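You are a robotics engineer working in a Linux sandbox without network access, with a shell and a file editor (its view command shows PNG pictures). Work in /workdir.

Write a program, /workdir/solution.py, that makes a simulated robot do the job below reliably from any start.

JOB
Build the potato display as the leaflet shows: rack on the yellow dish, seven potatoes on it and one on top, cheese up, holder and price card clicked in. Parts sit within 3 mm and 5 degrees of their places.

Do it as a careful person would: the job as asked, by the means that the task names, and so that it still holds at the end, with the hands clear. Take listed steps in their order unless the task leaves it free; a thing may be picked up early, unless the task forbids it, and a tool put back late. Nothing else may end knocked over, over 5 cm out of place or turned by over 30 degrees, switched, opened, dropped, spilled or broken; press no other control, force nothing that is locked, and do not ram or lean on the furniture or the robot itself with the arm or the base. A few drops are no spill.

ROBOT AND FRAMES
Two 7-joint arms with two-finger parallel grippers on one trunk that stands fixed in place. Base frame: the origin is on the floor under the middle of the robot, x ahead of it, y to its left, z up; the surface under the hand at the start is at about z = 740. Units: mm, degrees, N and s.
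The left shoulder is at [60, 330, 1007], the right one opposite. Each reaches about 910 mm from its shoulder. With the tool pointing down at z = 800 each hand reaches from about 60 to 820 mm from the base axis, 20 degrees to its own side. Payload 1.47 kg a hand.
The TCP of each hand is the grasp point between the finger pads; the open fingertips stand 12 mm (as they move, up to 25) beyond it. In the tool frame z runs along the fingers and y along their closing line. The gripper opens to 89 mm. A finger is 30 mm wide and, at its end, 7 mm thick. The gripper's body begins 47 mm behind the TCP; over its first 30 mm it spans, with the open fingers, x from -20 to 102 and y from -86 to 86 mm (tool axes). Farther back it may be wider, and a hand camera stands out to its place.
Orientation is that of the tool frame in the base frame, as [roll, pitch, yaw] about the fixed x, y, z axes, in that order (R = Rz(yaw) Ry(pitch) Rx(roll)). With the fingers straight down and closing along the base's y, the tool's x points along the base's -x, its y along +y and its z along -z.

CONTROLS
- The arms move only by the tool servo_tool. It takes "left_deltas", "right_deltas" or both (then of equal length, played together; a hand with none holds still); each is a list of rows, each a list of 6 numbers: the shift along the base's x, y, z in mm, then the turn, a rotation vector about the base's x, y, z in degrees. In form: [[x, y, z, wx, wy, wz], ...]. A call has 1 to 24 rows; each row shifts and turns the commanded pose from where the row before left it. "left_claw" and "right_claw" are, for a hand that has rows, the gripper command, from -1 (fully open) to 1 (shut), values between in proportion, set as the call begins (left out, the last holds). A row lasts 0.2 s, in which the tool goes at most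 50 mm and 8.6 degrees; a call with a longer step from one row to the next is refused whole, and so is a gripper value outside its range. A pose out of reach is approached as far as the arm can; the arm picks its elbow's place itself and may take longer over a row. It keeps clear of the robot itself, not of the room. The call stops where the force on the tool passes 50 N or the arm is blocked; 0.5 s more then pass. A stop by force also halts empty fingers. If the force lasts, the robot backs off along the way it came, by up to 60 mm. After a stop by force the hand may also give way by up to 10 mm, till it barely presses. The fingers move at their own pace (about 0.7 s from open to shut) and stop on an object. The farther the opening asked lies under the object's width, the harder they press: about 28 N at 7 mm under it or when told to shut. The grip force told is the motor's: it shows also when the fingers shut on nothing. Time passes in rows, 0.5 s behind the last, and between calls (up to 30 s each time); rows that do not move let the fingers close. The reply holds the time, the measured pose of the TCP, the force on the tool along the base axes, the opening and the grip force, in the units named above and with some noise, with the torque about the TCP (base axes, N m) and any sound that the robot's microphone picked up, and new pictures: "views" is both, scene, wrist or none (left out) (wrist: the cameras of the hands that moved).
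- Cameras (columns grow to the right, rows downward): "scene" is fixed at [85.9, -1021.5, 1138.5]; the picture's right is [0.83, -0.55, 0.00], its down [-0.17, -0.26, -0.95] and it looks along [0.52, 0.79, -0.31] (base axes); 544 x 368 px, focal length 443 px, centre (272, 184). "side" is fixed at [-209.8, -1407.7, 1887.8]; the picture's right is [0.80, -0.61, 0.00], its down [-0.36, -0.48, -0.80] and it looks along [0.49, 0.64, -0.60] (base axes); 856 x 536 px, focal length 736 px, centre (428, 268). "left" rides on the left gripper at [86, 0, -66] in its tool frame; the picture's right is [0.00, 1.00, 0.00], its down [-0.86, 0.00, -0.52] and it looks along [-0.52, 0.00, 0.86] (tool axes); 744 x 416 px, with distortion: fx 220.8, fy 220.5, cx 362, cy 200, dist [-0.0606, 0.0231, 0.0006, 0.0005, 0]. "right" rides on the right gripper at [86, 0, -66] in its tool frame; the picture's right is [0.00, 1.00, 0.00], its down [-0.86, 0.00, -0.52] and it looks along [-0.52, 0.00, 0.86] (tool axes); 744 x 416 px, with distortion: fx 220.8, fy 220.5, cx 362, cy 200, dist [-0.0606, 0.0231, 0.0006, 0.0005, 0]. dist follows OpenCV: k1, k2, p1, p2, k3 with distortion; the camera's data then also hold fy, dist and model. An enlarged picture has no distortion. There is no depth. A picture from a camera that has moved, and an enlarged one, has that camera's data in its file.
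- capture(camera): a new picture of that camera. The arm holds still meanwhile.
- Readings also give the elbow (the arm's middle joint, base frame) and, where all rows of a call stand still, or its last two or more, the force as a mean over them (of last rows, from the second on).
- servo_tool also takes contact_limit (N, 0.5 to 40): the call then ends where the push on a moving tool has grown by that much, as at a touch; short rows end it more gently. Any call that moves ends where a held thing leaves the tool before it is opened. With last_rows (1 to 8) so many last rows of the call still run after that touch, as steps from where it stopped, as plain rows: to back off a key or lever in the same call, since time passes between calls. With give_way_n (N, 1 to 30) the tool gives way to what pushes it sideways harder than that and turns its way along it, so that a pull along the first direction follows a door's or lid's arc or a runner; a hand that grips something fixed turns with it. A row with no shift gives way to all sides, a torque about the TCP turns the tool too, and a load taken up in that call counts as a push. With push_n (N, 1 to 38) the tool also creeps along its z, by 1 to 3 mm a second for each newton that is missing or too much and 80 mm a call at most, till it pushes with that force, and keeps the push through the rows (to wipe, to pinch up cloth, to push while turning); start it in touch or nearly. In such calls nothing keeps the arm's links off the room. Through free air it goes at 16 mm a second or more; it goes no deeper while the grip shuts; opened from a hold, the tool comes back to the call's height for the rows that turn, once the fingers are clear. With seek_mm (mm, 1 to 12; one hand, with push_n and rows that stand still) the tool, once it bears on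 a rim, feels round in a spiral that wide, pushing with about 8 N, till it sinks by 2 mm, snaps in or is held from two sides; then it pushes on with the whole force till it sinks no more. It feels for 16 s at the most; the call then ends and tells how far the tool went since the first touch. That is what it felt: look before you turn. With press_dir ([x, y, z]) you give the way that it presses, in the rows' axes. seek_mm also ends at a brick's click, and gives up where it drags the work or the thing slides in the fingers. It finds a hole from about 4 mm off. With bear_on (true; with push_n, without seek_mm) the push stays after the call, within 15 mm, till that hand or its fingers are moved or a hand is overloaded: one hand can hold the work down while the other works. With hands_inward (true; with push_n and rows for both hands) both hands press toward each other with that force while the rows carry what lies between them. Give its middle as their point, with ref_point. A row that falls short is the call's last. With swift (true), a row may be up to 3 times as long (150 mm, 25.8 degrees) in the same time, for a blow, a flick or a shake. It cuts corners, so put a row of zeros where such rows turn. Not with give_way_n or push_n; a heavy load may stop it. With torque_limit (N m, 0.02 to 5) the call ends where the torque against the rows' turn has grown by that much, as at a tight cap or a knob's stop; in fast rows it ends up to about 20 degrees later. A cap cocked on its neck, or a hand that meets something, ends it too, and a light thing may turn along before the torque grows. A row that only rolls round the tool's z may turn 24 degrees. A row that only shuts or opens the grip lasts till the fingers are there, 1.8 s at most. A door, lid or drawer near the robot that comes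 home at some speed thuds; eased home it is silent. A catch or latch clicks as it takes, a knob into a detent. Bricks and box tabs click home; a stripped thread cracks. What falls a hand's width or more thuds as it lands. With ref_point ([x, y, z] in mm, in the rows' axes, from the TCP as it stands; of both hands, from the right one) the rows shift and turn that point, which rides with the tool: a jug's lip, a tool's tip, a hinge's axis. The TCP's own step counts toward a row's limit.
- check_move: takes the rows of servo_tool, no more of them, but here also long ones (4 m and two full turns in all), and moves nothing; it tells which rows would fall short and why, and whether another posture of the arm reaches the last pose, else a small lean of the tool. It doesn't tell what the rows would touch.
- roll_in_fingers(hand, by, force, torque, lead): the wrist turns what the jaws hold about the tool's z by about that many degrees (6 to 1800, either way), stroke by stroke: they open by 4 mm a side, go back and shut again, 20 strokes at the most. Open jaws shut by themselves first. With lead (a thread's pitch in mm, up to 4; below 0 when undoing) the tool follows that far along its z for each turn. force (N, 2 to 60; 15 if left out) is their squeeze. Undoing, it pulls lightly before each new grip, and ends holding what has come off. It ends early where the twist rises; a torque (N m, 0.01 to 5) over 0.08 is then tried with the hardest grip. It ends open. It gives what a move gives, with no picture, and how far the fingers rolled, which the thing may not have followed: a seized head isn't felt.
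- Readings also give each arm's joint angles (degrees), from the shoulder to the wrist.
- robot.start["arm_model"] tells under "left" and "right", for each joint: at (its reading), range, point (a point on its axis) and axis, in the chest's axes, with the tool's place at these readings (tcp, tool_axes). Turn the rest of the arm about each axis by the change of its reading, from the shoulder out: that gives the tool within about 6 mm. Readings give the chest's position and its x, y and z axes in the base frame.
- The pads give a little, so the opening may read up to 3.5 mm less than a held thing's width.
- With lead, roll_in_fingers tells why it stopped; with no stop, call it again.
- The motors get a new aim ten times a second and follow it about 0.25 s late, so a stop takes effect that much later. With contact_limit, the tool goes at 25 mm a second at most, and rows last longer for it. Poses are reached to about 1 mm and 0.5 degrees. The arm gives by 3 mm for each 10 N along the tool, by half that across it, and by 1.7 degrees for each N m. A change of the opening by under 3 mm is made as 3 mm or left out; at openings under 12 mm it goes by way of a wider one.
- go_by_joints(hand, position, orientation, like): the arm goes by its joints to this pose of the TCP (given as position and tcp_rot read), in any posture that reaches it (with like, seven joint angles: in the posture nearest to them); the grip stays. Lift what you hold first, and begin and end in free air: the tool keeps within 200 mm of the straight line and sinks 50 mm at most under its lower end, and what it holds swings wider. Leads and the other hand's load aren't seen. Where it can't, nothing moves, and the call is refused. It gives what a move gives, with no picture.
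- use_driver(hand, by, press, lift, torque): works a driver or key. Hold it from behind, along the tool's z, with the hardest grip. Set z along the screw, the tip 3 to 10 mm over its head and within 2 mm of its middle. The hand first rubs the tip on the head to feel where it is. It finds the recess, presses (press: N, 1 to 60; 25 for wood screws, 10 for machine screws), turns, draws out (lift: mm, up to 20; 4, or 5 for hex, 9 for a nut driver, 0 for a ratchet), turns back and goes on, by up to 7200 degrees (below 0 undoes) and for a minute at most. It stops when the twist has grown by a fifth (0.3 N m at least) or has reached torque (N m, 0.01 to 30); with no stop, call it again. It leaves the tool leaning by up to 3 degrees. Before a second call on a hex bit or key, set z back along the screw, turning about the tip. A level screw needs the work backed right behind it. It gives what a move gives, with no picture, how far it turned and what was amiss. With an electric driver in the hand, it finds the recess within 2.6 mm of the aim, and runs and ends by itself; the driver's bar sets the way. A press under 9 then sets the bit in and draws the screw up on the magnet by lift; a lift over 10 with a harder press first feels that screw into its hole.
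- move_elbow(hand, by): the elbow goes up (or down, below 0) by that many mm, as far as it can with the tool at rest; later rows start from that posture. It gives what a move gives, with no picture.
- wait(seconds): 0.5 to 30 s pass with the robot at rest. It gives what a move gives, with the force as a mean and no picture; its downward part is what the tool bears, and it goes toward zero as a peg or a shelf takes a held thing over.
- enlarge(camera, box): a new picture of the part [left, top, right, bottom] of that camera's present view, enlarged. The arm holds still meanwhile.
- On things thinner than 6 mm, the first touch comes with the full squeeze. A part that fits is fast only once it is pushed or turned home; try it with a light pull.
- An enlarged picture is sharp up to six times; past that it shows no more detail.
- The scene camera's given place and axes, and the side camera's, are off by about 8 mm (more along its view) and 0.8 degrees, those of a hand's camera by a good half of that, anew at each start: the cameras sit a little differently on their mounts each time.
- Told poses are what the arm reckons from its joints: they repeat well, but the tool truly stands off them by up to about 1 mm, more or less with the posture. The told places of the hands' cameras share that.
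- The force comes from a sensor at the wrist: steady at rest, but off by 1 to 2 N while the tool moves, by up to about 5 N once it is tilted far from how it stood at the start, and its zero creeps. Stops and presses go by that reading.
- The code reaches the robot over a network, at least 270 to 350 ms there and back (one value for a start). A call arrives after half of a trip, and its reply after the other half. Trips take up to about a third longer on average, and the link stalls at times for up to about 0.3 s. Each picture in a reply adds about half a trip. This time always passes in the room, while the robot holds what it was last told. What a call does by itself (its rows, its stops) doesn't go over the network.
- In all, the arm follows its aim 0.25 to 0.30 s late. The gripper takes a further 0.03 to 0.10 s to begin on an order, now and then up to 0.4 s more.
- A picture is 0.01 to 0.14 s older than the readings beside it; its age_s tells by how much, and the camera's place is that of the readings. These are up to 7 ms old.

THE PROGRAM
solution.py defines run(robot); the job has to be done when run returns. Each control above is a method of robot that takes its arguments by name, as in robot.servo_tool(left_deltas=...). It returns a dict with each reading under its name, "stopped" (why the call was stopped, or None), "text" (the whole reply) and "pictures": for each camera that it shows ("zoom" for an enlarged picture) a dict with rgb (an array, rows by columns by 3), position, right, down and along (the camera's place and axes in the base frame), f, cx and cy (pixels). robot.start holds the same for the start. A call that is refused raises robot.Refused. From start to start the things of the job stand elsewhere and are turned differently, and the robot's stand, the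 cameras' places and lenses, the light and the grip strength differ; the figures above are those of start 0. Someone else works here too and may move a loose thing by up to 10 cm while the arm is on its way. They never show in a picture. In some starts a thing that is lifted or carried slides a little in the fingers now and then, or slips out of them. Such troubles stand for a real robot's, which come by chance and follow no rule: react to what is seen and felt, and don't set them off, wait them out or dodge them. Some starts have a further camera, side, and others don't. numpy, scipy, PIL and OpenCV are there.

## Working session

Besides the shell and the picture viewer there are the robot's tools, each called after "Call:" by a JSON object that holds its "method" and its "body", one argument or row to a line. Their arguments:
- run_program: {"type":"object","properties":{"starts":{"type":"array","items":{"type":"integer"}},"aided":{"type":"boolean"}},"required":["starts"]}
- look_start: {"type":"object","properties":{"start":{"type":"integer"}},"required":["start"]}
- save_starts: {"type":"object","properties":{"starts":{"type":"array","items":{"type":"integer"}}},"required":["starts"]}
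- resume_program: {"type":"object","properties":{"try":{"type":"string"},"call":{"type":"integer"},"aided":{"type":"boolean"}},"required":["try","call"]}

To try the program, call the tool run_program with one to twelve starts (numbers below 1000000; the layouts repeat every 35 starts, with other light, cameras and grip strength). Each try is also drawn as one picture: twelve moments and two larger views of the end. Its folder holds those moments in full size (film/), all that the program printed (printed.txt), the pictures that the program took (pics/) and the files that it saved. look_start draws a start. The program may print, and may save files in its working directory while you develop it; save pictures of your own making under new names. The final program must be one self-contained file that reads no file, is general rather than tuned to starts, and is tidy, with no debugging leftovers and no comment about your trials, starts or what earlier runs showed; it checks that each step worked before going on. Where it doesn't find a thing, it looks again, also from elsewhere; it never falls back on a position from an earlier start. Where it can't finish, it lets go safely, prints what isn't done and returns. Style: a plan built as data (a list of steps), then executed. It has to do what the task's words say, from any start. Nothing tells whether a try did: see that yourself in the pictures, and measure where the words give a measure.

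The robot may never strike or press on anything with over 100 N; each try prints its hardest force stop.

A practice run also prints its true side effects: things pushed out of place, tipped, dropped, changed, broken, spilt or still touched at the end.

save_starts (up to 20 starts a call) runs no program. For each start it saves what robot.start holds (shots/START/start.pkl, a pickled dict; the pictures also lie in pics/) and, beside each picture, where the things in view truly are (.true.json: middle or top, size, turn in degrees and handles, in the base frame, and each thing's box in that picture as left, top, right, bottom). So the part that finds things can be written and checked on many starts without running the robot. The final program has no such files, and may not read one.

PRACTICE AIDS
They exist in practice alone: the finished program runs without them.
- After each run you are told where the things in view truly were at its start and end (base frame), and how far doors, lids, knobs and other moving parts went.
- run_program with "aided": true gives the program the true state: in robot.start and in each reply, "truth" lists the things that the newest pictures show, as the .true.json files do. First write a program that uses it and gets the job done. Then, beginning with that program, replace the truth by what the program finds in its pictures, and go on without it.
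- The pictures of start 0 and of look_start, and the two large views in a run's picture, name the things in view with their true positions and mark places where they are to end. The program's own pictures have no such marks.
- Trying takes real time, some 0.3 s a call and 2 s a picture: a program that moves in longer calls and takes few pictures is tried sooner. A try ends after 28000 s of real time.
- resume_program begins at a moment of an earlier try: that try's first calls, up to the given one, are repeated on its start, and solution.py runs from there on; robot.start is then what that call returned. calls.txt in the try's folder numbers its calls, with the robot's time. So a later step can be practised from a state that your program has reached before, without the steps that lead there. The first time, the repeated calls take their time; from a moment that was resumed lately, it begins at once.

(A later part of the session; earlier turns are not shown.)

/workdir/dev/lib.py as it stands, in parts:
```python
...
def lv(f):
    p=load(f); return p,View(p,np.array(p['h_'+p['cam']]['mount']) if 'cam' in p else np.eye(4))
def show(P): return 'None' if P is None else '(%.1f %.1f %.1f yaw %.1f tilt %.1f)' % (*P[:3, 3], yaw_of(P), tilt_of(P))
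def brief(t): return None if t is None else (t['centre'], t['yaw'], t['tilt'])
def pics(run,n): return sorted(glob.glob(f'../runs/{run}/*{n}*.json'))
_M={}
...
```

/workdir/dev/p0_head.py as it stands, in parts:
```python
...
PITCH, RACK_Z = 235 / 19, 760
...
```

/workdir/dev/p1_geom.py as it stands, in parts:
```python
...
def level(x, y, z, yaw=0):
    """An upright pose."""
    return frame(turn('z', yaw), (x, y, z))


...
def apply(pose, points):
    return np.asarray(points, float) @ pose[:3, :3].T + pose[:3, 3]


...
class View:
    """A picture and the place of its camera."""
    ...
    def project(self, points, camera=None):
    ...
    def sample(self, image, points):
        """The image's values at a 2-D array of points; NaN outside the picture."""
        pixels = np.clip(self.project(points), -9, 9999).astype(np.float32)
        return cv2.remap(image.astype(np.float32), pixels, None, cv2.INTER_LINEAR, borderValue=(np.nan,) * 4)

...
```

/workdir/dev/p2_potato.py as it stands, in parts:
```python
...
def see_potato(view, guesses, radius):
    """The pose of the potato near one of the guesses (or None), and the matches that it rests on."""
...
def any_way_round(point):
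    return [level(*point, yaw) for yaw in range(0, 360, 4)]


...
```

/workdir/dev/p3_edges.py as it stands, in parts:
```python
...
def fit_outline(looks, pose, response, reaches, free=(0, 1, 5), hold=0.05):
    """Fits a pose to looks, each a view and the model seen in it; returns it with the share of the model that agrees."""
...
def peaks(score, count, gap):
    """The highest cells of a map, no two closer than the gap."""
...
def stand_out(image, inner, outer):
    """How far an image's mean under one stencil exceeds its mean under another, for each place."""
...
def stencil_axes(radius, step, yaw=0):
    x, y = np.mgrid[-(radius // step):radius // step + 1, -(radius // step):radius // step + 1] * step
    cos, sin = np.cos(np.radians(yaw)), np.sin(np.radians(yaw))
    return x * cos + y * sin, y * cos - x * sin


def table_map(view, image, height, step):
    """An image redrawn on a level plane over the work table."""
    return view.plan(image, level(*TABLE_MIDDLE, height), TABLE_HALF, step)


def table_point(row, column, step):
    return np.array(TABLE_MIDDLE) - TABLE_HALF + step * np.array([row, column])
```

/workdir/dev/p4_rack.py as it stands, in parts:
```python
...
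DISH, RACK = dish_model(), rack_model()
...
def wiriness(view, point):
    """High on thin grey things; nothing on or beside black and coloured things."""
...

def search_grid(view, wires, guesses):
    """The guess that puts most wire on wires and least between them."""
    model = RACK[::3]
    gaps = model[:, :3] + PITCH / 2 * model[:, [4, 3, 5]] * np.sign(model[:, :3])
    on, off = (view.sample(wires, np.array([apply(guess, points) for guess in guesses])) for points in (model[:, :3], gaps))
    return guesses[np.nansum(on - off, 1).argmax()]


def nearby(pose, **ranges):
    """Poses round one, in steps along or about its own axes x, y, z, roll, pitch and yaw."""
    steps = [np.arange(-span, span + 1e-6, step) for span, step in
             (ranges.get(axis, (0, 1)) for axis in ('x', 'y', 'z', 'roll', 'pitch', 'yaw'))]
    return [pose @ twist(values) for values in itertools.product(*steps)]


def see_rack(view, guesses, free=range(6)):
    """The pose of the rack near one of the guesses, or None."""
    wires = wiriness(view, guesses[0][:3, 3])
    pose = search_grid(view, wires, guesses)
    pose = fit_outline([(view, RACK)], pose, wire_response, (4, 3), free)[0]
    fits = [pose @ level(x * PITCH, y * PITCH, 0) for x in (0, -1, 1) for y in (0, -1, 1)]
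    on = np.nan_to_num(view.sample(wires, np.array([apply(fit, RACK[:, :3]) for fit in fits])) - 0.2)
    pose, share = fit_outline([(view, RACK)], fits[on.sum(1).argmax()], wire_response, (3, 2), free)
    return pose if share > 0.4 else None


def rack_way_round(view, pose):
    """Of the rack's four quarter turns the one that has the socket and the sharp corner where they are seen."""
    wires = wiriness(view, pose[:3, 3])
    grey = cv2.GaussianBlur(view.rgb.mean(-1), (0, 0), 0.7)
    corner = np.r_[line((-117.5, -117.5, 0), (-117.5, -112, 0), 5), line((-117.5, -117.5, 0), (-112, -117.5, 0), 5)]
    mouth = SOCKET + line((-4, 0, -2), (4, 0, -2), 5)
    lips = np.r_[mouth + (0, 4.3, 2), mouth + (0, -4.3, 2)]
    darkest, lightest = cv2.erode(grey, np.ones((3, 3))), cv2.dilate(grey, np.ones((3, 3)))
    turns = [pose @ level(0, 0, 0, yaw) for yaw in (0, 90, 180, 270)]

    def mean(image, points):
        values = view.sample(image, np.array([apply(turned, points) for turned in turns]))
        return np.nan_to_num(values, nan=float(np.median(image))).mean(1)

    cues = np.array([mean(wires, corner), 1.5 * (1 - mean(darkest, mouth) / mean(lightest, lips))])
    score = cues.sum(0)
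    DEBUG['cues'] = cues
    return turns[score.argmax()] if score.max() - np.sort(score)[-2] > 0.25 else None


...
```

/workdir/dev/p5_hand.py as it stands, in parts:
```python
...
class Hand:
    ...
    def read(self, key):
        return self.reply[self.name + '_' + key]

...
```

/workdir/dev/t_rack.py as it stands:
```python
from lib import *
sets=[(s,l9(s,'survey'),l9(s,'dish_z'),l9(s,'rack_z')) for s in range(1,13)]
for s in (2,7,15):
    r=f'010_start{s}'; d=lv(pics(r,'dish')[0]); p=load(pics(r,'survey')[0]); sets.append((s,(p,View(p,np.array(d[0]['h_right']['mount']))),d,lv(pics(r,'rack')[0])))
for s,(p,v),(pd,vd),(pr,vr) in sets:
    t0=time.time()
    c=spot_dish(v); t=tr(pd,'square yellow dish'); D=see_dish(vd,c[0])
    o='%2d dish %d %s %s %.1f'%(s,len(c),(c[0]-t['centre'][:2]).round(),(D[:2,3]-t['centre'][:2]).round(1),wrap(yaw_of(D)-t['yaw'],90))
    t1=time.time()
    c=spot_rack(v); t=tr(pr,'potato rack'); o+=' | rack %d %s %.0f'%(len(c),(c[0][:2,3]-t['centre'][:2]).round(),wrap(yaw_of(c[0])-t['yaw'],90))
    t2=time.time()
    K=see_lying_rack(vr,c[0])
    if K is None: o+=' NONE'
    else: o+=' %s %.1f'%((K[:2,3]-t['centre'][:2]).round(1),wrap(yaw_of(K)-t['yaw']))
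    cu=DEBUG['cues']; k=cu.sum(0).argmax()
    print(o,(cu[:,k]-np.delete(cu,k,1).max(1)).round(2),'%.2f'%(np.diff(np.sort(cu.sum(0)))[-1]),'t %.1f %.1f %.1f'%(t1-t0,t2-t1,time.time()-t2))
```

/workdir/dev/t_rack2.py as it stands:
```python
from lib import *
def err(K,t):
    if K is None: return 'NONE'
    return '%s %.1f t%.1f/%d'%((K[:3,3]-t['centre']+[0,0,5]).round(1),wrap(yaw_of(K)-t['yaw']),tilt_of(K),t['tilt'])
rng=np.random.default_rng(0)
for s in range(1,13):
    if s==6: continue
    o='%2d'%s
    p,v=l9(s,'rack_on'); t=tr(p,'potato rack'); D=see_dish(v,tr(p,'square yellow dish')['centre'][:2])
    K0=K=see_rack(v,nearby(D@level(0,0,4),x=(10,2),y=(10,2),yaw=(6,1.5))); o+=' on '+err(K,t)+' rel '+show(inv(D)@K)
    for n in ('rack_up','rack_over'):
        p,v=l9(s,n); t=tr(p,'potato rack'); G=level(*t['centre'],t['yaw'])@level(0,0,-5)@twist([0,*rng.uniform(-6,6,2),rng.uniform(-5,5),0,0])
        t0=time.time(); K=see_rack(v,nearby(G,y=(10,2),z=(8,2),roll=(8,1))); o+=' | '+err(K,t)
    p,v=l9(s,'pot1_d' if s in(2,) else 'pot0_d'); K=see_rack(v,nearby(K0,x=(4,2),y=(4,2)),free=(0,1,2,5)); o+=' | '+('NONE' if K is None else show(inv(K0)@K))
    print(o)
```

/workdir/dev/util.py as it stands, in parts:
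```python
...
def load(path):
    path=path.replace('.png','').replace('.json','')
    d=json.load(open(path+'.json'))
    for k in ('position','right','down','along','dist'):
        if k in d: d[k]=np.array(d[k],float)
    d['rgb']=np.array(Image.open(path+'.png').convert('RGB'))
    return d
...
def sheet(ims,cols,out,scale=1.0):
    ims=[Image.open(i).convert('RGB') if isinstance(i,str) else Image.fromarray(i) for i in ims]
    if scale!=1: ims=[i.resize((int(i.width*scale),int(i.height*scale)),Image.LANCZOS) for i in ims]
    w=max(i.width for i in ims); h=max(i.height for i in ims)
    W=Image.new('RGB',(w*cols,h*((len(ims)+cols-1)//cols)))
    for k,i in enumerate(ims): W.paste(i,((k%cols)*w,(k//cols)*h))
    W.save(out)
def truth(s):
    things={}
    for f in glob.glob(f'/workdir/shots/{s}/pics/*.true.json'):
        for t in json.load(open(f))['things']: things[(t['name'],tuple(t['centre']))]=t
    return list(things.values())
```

```bash
cd /workdir/dev && python - <<'EOF'
s=open('p4_rack.py').read()
a=s.index('def search_grid'); b=s.index('def nearby')
s=s[:a]+'''def grid_contrast(view, wires, poses, model):
    """For each pose and piece of wire, how much more wiry the picture is on it than beside it."""
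    gaps = model[:, :3] + PITCH / 2 * model[:, [4, 3, 5]] * np.sign(model[:, :3])
    on, off = (view.sample(wires, np.array([apply(pose, points) for pose in poses])) for points in (model[:, :3], gaps))
    return on - off


'''+s[b:]
a=s.index('def see_rack'); b=s.index('def rack_way_round')
s=s[:a]+'''def see_rack(view, guesses, free=range(6), count_cells=True):
    """The pose of the rack near one of the guesses, or None."""
    wires = wiriness(view, guesses[0][:3, 3])
    pose = guesses[np.nansum(grid_contrast(view, wires, guesses, RACK[::3]), 1).argmax()]
    pose = fit_outline([(view, RACK)], pose, wire_response, (4, 3), free)[0]
    if count_cells:
        poses = [pose @ level(x * PITCH, y * PITCH, 0) for x in (0, -1, 1) for y in (0, -1, 1)]
        contrast = grid_contrast(view, wires, poses, RACK)
        usual = np.nansum(contrast[0]) / max(1, np.isfinite(contrast[0]).sum())
        pose = poses[np.nansum(contrast - 0.5 * usual, 1).argmax()]
    pose, share = fit_outline([(view, RACK)], pose, wire_response, (3, 2), free)
    return pose if share > 0.4 else None


'''+s[b:]
open('p4_rack.py','w').write(s)
EOF
python t_rack2.py | cut -c1-2,70-; python t_rack.py | cut -c1-2,38-100
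```

```text
 1| [10.5 -6.3  1.4] 0.0 t0.8/1 | [-24.   -1.5   1.3] -0.2 t0.9/1 | (-1.0 0.1 -0.8 yaw 0.2 tilt 0.0)
 2 | [ -5.4 -11.1   0.1] 0.3 t1.1/1 | [24.9 -2.6 -0.3] 0.1 t1.4/1 | (0.1 1.1 1.9 yaw -0.2 tilt 0.0)
 3| [12.3 -5.4 -0.3] -0.3 t1.3/1 | [ 0.5  0.1 -0.2] -0.4 t1.0/1 | (-1.2 -0.3 0.1 yaw 0.0 tilt 0.0)
 4) | [10.6  7.8 -1.5] -0.3 t1.7/1 | [ 1.  -0.2 -1.3] -0.3 t1.0/1 | (12.9 0.9 0.2 yaw -0.2 tilt 0.0)
 5 | [ 0.4 -0.8 -1.6] 0.1 t1.4/1 | [-1.3 -1.4 -0.4] 0.3 t1.1/1 | (0.6 -0.9 0.8 yaw -0.0 tilt 0.0)
 77) | [  1.  -12.4   0.9] 0.7 t1.6/1 | [12.2  0.2  1. ] 0.4 t1.2/1 | (-14.3 -0.2 -1.2 yaw 0.1 tilt 0.0)
 8| [11.4 -4.1  1. ] 0.1 t1.0/1 | [-0.5 -1.9  0.6] 0.1 t0.9/1 | (1.7 12.7 1.9 yaw -0.3 tilt 0.0)
 93) | [12.9  0.4  0.3] -0.1 t1.2/1 | [0.2 0.2 0.8] -0.1 t0.9/1 | (-0.7 13.1 0.6 yaw -0.0 tilt 0.0)
10) | [-0.5  1.7  3.2] 0.1 t1.3/1 | [-0.4 -0.5  2.8] 0.0 t1.1/1 | (-2.3 -0.8 -0.0 yaw 0.1 tilt 0.0)
11| [ 9.4  6.1 -0.8] 0.2 t1.1/1 | [11.   1.2 -1.6] 0.6 t1.2/1 | (0.5 11.8 0.1 yaw 0.1 tilt 0.0)
12) | [-0.3 -2.   4.5] 0.0 t0.5/1 | [12.6  0.5  4.1] 0.1 t0.3/1 | (-13.7 10.4 1.9 yaw 0.1 tilt 0.0)
 1| rack 3 [2. 1.] 1 [ 0.6 -0.7] 0.2 [0.7  0.85] 1.57 t 0.0 0.2 0
 2| rack 3 [-4.  7.] 3 [-1.4 -0.1] 0.5 [0.65 0.4 ] 1.10 t 0.0 0.2
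 3rack 3 [ 0. -1.] -2 [0.7 0.8] -0.5 [0.78 0.31] 1.14 t 0.0 0.2 0
 4| rack 3 [-1. -2.] -3 [-0.9 -0.6] -0.3 [0.51 0.64] 1.15 t 0.0 0
 5 rack 3 [3. 1.] -2 [-0.5  0.6] 0.0 [0.42 0.74] 1.19 t 0.0 0.2 0
 6 rack 3 [2. 5.] 1 [ 0.5 -0.2] 0.4 [0.63 0.64] 1.31 t 0.0 0.2 0.
 7| rack 3 [ 0. -2.] 1 [-0.5 -1. ] -0.2 [0.71 0.49] 1.35 t 0.0 0.
 8ack 3 [-3.  6.] 2 NONE [-0.15  0.28] 0.15 t 0.0 0.2 0.3
 9ack 3 [-6.  0.] -3 [-0.5  1.3] 0.2 [0.16 0.45] 0.61 t 0.0 0.2 0
10ack 3 [1. 4.] 3 [ 0.3 -0. ] -0.1 [0.49 0.84] 1.48 t 0.0 0.2 0.3
11 rack 3 [3. 0.] 2 [0.1 0.8] -0.3 [0.69 0.6 ] 1.35 t 0.0 0.2 0.3
12 rack 3 [-1. 11.] 0 [-1.  2.] 0.4 [0.58 0.45] 1.19 t 0.0 0.2 0.
 2| rack 3 [2. 1.] 3 [ 0.1 -0.2] 0.4 [0.65 0.46] 1.11 t 0.0 0.2 0
 7rack 3 [ 0. -2.] 1 [-0.6  0.5] -0.4 [0.8  0.55] 1.50 t 0.0 0.2 
15ack 3 [0. 4.] -2 [-0.5  0.8] -0.3 [0.83 0.33] 1.22 t 0.0 0.2 0.
```

```bash
cd /workdir/dev && sed -i 's/\*rng.uniform(-6,6,2)/rng.uniform(-4,4),rng.uniform(-7,7)/; s/y=(10,2),z=(8,2),roll=(8,1)))/y=(5,1.25),z=(8,2),roll=(8,1)),count_cells=False)/; s/free=(0,1,2,5))/free=(0,1,2,5),count_cells=False)/' t_rack2.py && time python t_rack2.py | cut -c1-2,68-
```

```text
 1) | [0.5 1.2 1.4] -0.0 t0.9/1 | [ 0.7 -0.3  1.1] -0.2 t0.9/1 | (-1.0 0.1 -0.8 yaw 0.2 tilt 0.0)
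 24) | [-1.   0.5  0.3] 0.3 t1.1/1 | [ 0.2 -1.3  0.1] 0.0 t1.3/1 | (0.1 1.1 1.9 yaw -0.2 tilt 0.0)
 3) | [ 0.9 -0.7 -0.3] -0.3 t1.3/1 | [ 0.5  0.1 -0.2] -0.4 t1.0/1 | (-1.2 -0.3 0.1 yaw 0.0 tilt 0.0)
 4.6) | [ 0.9 -0.1 -1.4] -0.2 t1.7/1 | [ 1.  -0.2 -1.3] -0.3 t1.0/1 | (0.5 0.9 0.2 yaw -0.2 tilt 0.0)
 52) | [ 0.4 -0.8 -1.6] 0.1 t1.4/1 | [-1.3 -1.4 -0.4] 0.3 t1.1/1 | (0.6 -0.9 0.8 yaw -0.0 tilt 0.0)
 70.7) | [-0.2 -0.1  1. ] 0.7 t1.6/1 | [-0.1 -0.2  1. ] 0.3 t1.2/1 | (-1.9 -0.2 -1.4 yaw 0.2 tilt 0.0)
 8) | [-0.6 -1.2  1.2] 0.1 t1.0/1 | [-0.5 -1.9  0.6] 0.1 t0.9/1 | (1.7 0.3 1.8 yaw -0.3 tilt 0.0)
 90.3) | [ 0.6 -0.2  0.5] -0.1 t1.2/1 | [0.2 0.2 0.8] -0.1 t0.9/1 | (-0.6 0.7 0.6 yaw -0.0 tilt 0.0)
10.5) | [-0.5  1.7  3.2] 0.1 t1.3/1 | [-0.4 -0.5  2.8] 0.0 t1.1/1 | (-2.3 -0.8 -0.0 yaw 0.1 tilt 0.0)
11) | [-0.8 -0.9 -0.8] 0.2 t1.2/1 | [-1.3  0.1 -1.6] 0.5 t1.1/1 | (0.6 -0.5 0.0 yaw 0.1 tilt 0.0)
12.6) | [-0.3 -2.   4.4] 0.0 t0.5/1 | [ 0.4 -1.2  4.1] 0.1 t0.1/1 | (-1.2 -2.2 1.6 yaw 0.1 tilt 0.0)
real	0m12.904s
user	0m12.649s
sys	0m0.551s
```

```bash
cd /workdir/dev && ls ../runs/00[5-7]_start0/*.png | sed 's|../runs/||' | tr '\n' ' '; cat e5.py | head -60
```

```text
005_start0/a0.png 005_start0/a1.png 005_start0/a2.png 005_start0/a3.png 005_start0/a4.png 005_start0/a5.png 005_start0/a6.png 005_start0/film.png 006_start0/a0.png 006_start0/a1.png 006_start0/a2.png 006_start0/a3.png 006_start0/a4.png 006_start0/a5.png 006_start0/film.png 006_start0/x.png 007_start0/a0.png 007_start0/a1.png 007_start0/a2.png 007_start0/a3.png 007_start0/a4.png 007_start0/a5.png 007_start0/a6.png 007_start0/a7.png 007_start0/film.png 007_start0/x.png def run(robot):
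    b=B(robot); h='right'
    b.upd(robot.wait(seconds=0.5))
    b.claw(h,0.3)
    p,R=b.pose(h)
    b.move(h,p-60*R[:,2],R)
    tr(b,('card holder','potato rack'),'left')
    # block by its width
    yaw=-53; c=np.array([781.,-528,754]); U=Rz(yaw)@[1,0,0]
    g=c-70*U+[0,0,10]
    R=tool(yaw+180,20,yaw)
    b.move(h,[620,-400,950],tool(60))
    b.move(h,g+[0,0,100],R,claw=-0.7,say=True)
    b.move(h,g,R,step=20,say=True)
    b.claw(h,1); b.cap(h,'a0')
    b.move(h,g+[0,0,10],R,step=5,say=True); tr(b,('slotted block',),'side')
    yaw=-90; c=np.array([640.,-520,754]); U=Rz(yaw)@[1,0,0]; g=c-70*U+[0,0,10]
    R=tool(yaw+180,20,yaw)
    b.move(h,g+[0,0,10],R,step=20,say=True)
    b.move(h,g,R,step=5,say=True)
    b.claw(h,-0.7)
    b.move(h,g+[0,0,120],R,say=True)
    T=tr(b,('slotted block','cheese potato price card'),'side')
    k=[t for t in T if 'price' in t['name']][0]; yaw=k['yaw']
    R=tool(yaw+180,25,yaw+180); g=np.array(k['centre'])+[0,0,38]
    b.move(h,g+[0,0,70],R,claw=0.5,say=True)
    b.move(h,g,R,step=15,say=True); b.cap(h,'a1')
    b.claw(h,1); b.cap(h,'a2')
    b.move(h,g+[0,0,50],R,step=10,say=True)
    b.move(h,[640,-500,1070],R,say=True)
    R=tool(87,25,87); g=np.array([684,-189,946+73+8.])
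    b.move(h,g+[0,0,30],R,say=True)
    b.move(h,g,R,step=10,say=True)
    b.move('left',[520,-20,990],tool(160,35,-40),say=True)
    tr(b,('card holder','cheese potato price card'),'left')
    p=b.cap('left','a3'); b.zoom_at('left',p,[684,-189,960],60,'a4'); b.cap(h,'a5')
    for k in range(16):
        p,_=b.pose(h)
        r=b.move(h,[g[0],g[1],p[2]-2.5],R,step=1.3); b.say(h,'down')
        if r[h+'_contact_force'][2]>25 or 'snap' in r['text']: break
    tr(b,('card holder','potato rack','square yellow dish','cheese potato price card'),'left')
    p=b.cap('left','x'); b.zoom_at('left',p,[684,-189,960],60,'a6')
    b.claw(h,0.3); b.move(h,b.pose(h)[0]-50*R[:,2],R)
    tr(b,('card holder','potato rack','square yellow dish','cheese potato price card'),'left')
    b.cap('scene','a7')
```

```bash
cd /workdir/dev && python -c "
from util import *
sheet([f'../runs/{n}.png' for n in ('006_start0/a1','006_start0/a2','006_start0/a3','006_start0/a4','007_start0/a3','007_start0/a4','007_start0/a5','007_start0/a6')],2,'../pics/a.png')
"
```

```text
(no output)
```

View /workdir/pics/a.png

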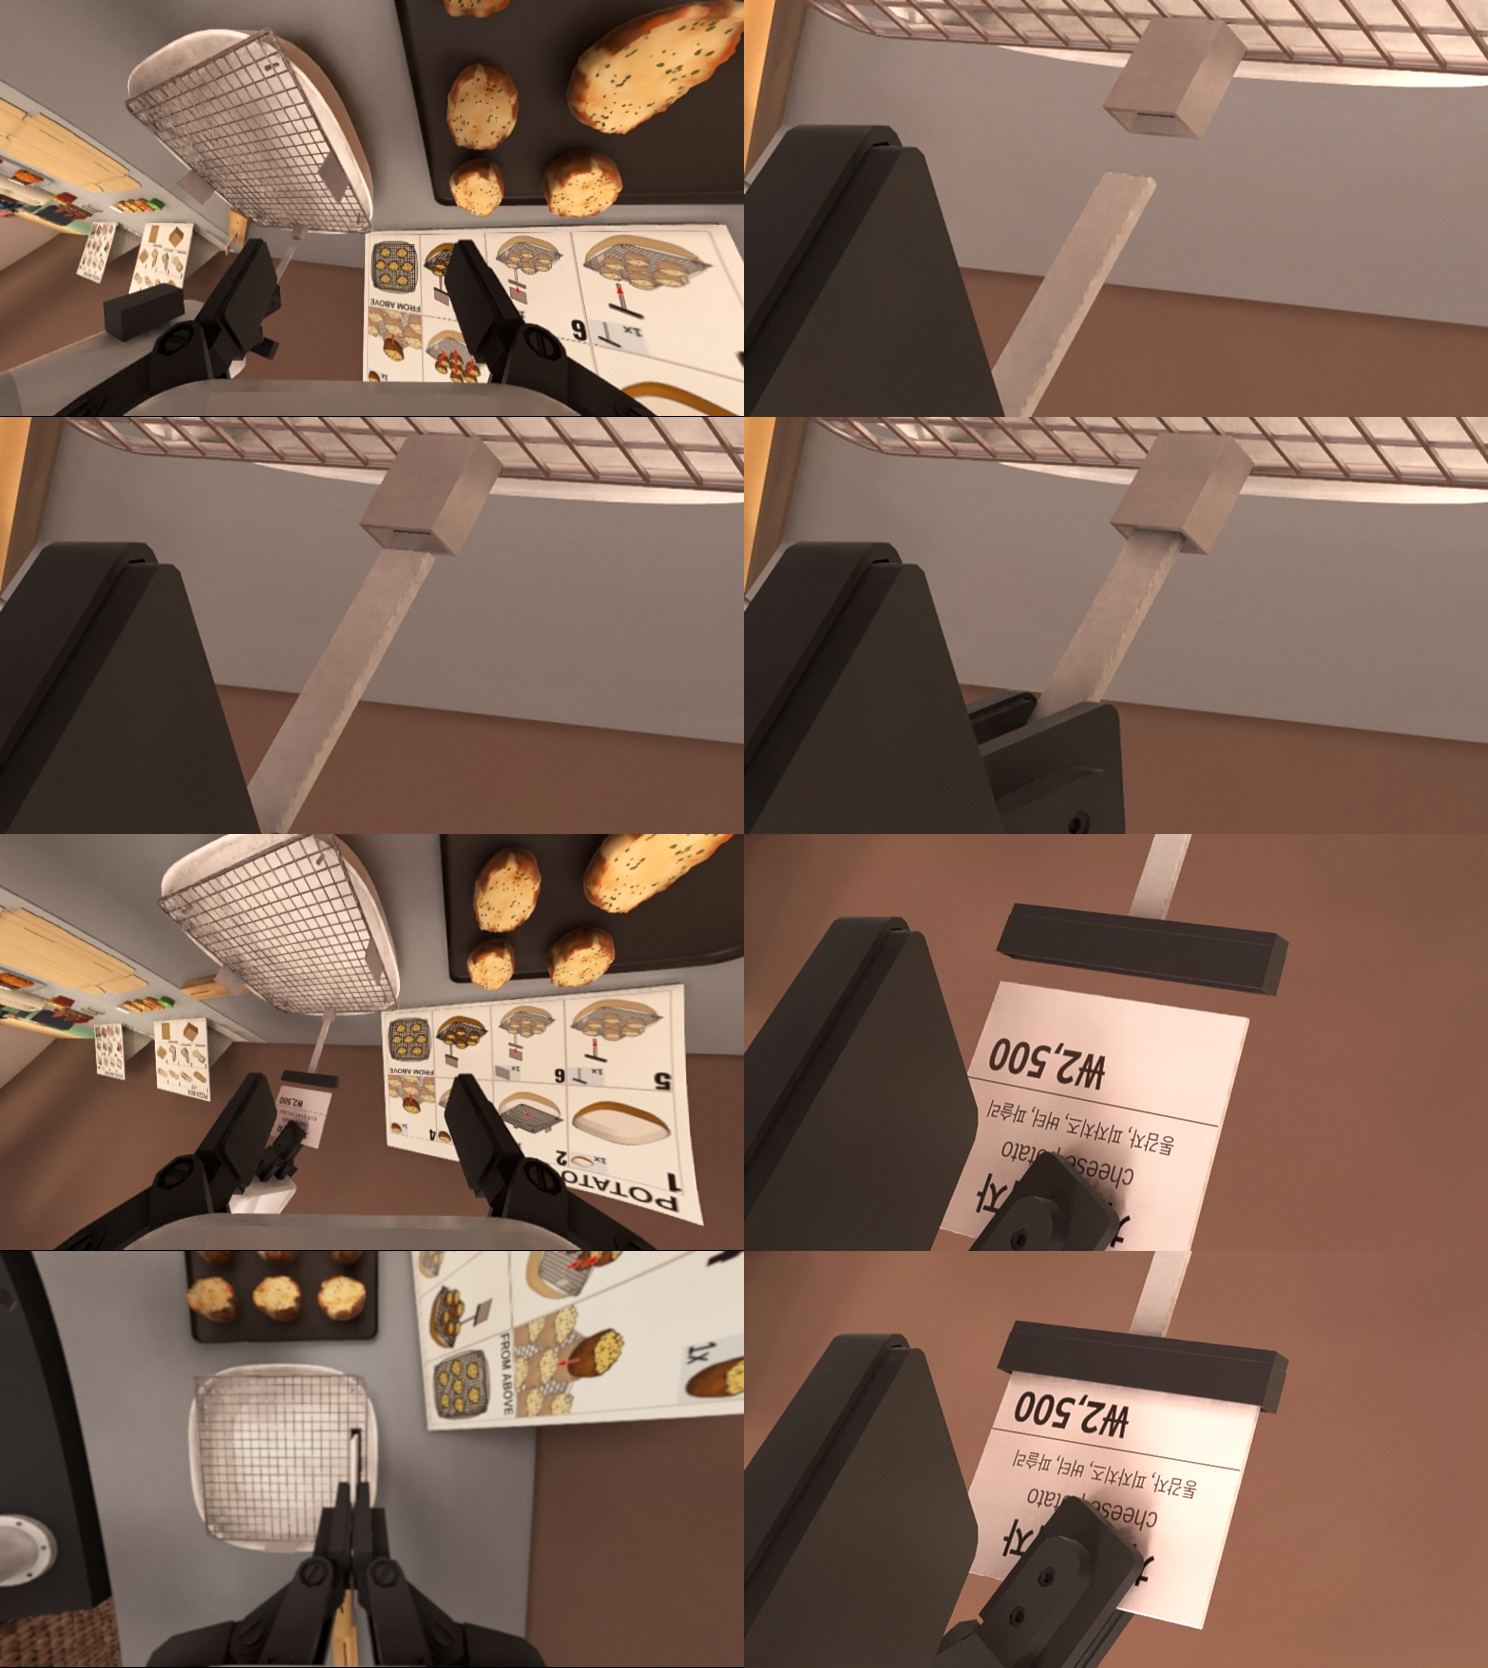

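```bash
cd /workdir/dev && cat >> p2_potato.py <<'EOF'


def spot_potatoes(view, height):
    """Rough places of yellow blobs of a potato's size whose tops lie at that height."""
    red, green, blue = np.moveaxis(view.rgb, -1, 0)
    yellow = np.clip((np.minimum(red, 1.3 * green) - blue) / (red + 60), 0, 0.3)
    radius = np.hypot(*stencil_axes(56, 4))
    score = stand_out(table_map(view, yellow, height, 4), radius < 22, (radius > 42) & (radius < 56))
    return [np.array([*table_point(row, column, 4), height]) for value, row, column in peaks(score, 24, 13) if value > 0.07]
EOF
cat > t3.py <<'EOF'
from lib import *
ims=[]
for s in (2,7,15):
    r=f'010_start{s}'; d=load(pics(r,'dish')[0])
    for n,h in (('lookout','left'),('survey','right')):
        p=load(pics(r,n)[0]); v=View(p,np.array(d['h_'+h]['mount']))
        C=spot_potatoes(v,785); T=np.array([t['centre'][:2] for t in truth(s) if t['name']=='cheese potato'])
        dist=[norm(T-c[:2],axis=1).min() for c in C]; print(s,n,np.round(dist).astype(int).tolist())
        im=v.rgb.astype('u1')
        for u,w in v.project(np.array(C)): cv2.circle(im,(int(u),int(w)),6,(0,0,255),2)
        ims.append(im)
    p=load(pics(r,'lookout')[1]); v=View(p,np.array(d['h_left']['mount'])); c=max(T,key=lambda t:np.hypot(t[0]-450,t[1]-170))
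    P,pts,seen=see_potato(v,any_way_round((*c,785)),30); print(show(P),c,len(pts))
    print([len(see_potato(lv(f)[1],any_way_round((*min(T,key=lambda t:np.hypot(t[0]-60,t[1]+330)),785)),30)[1]) for f in pics(r,'cal')])
sheet(ims,2,'../pics/a.png')
EOF
python t3.py
```

```text
2 lookout [5, 6, 4, 7, 3, 416, 4, 4, 6, 154, 195, 244, 192, 193, 184, 88, 98, 351, 236, 98, 324, 387, 262, 280]
2 survey [7, 9, 8, 844, 9, 11, 449, 11, 605, 186, 9, 205, 8, 149, 832, 171, 825, 266, 140, 519, 269, 767, 767, 744]
(716.7 -16.7 783.0 yaw 3.1 tilt 0.1) [716. -16.] 37
[39, 39, 39, 37, 36, 35, 39, 39, 39, 37, 36, 37]
7 lookout [144, 5, 6, 10, 497, 6, 9, 196, 5, 6, 120, 387, 117, 4, 202, 167, 439, 173, 252, 447, 110, 121, 99]
7 survey [947, 937, 429, 537, 6, 144, 1, 465, 8, 6, 857, 8, 12, 295, 499, 783, 134, 778, 108, 9, 208, 842, 286, 832]
(713.4 96.4 782.8 yaw 5.3 tilt 0.2) [712.  95.] 39
[39, 39, 39, 37, 36, 39, 39, 39, 39, 37, 37, 37]
15 lookout [7, 171, 6, 8, 144, 207, 8, 113, 3, 4, 9, 130, 1, 185, 121, 128, 130, 394, 173, 477, 224, 249, 284, 142]
15 survey [8, 5, 6, 7, 8, 151, 106, 9, 9, 135, 862, 573, 6, 449, 275, 495, 195, 173, 798, 774, 530, 779, 263, 846]
(713.0 50.4 782.9 yaw 5.9 tilt 0.2) [713.  49.] 39
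[39, 39, 39, 37, 36, 39, 39, 39, 39, 37, 37, 34]
```

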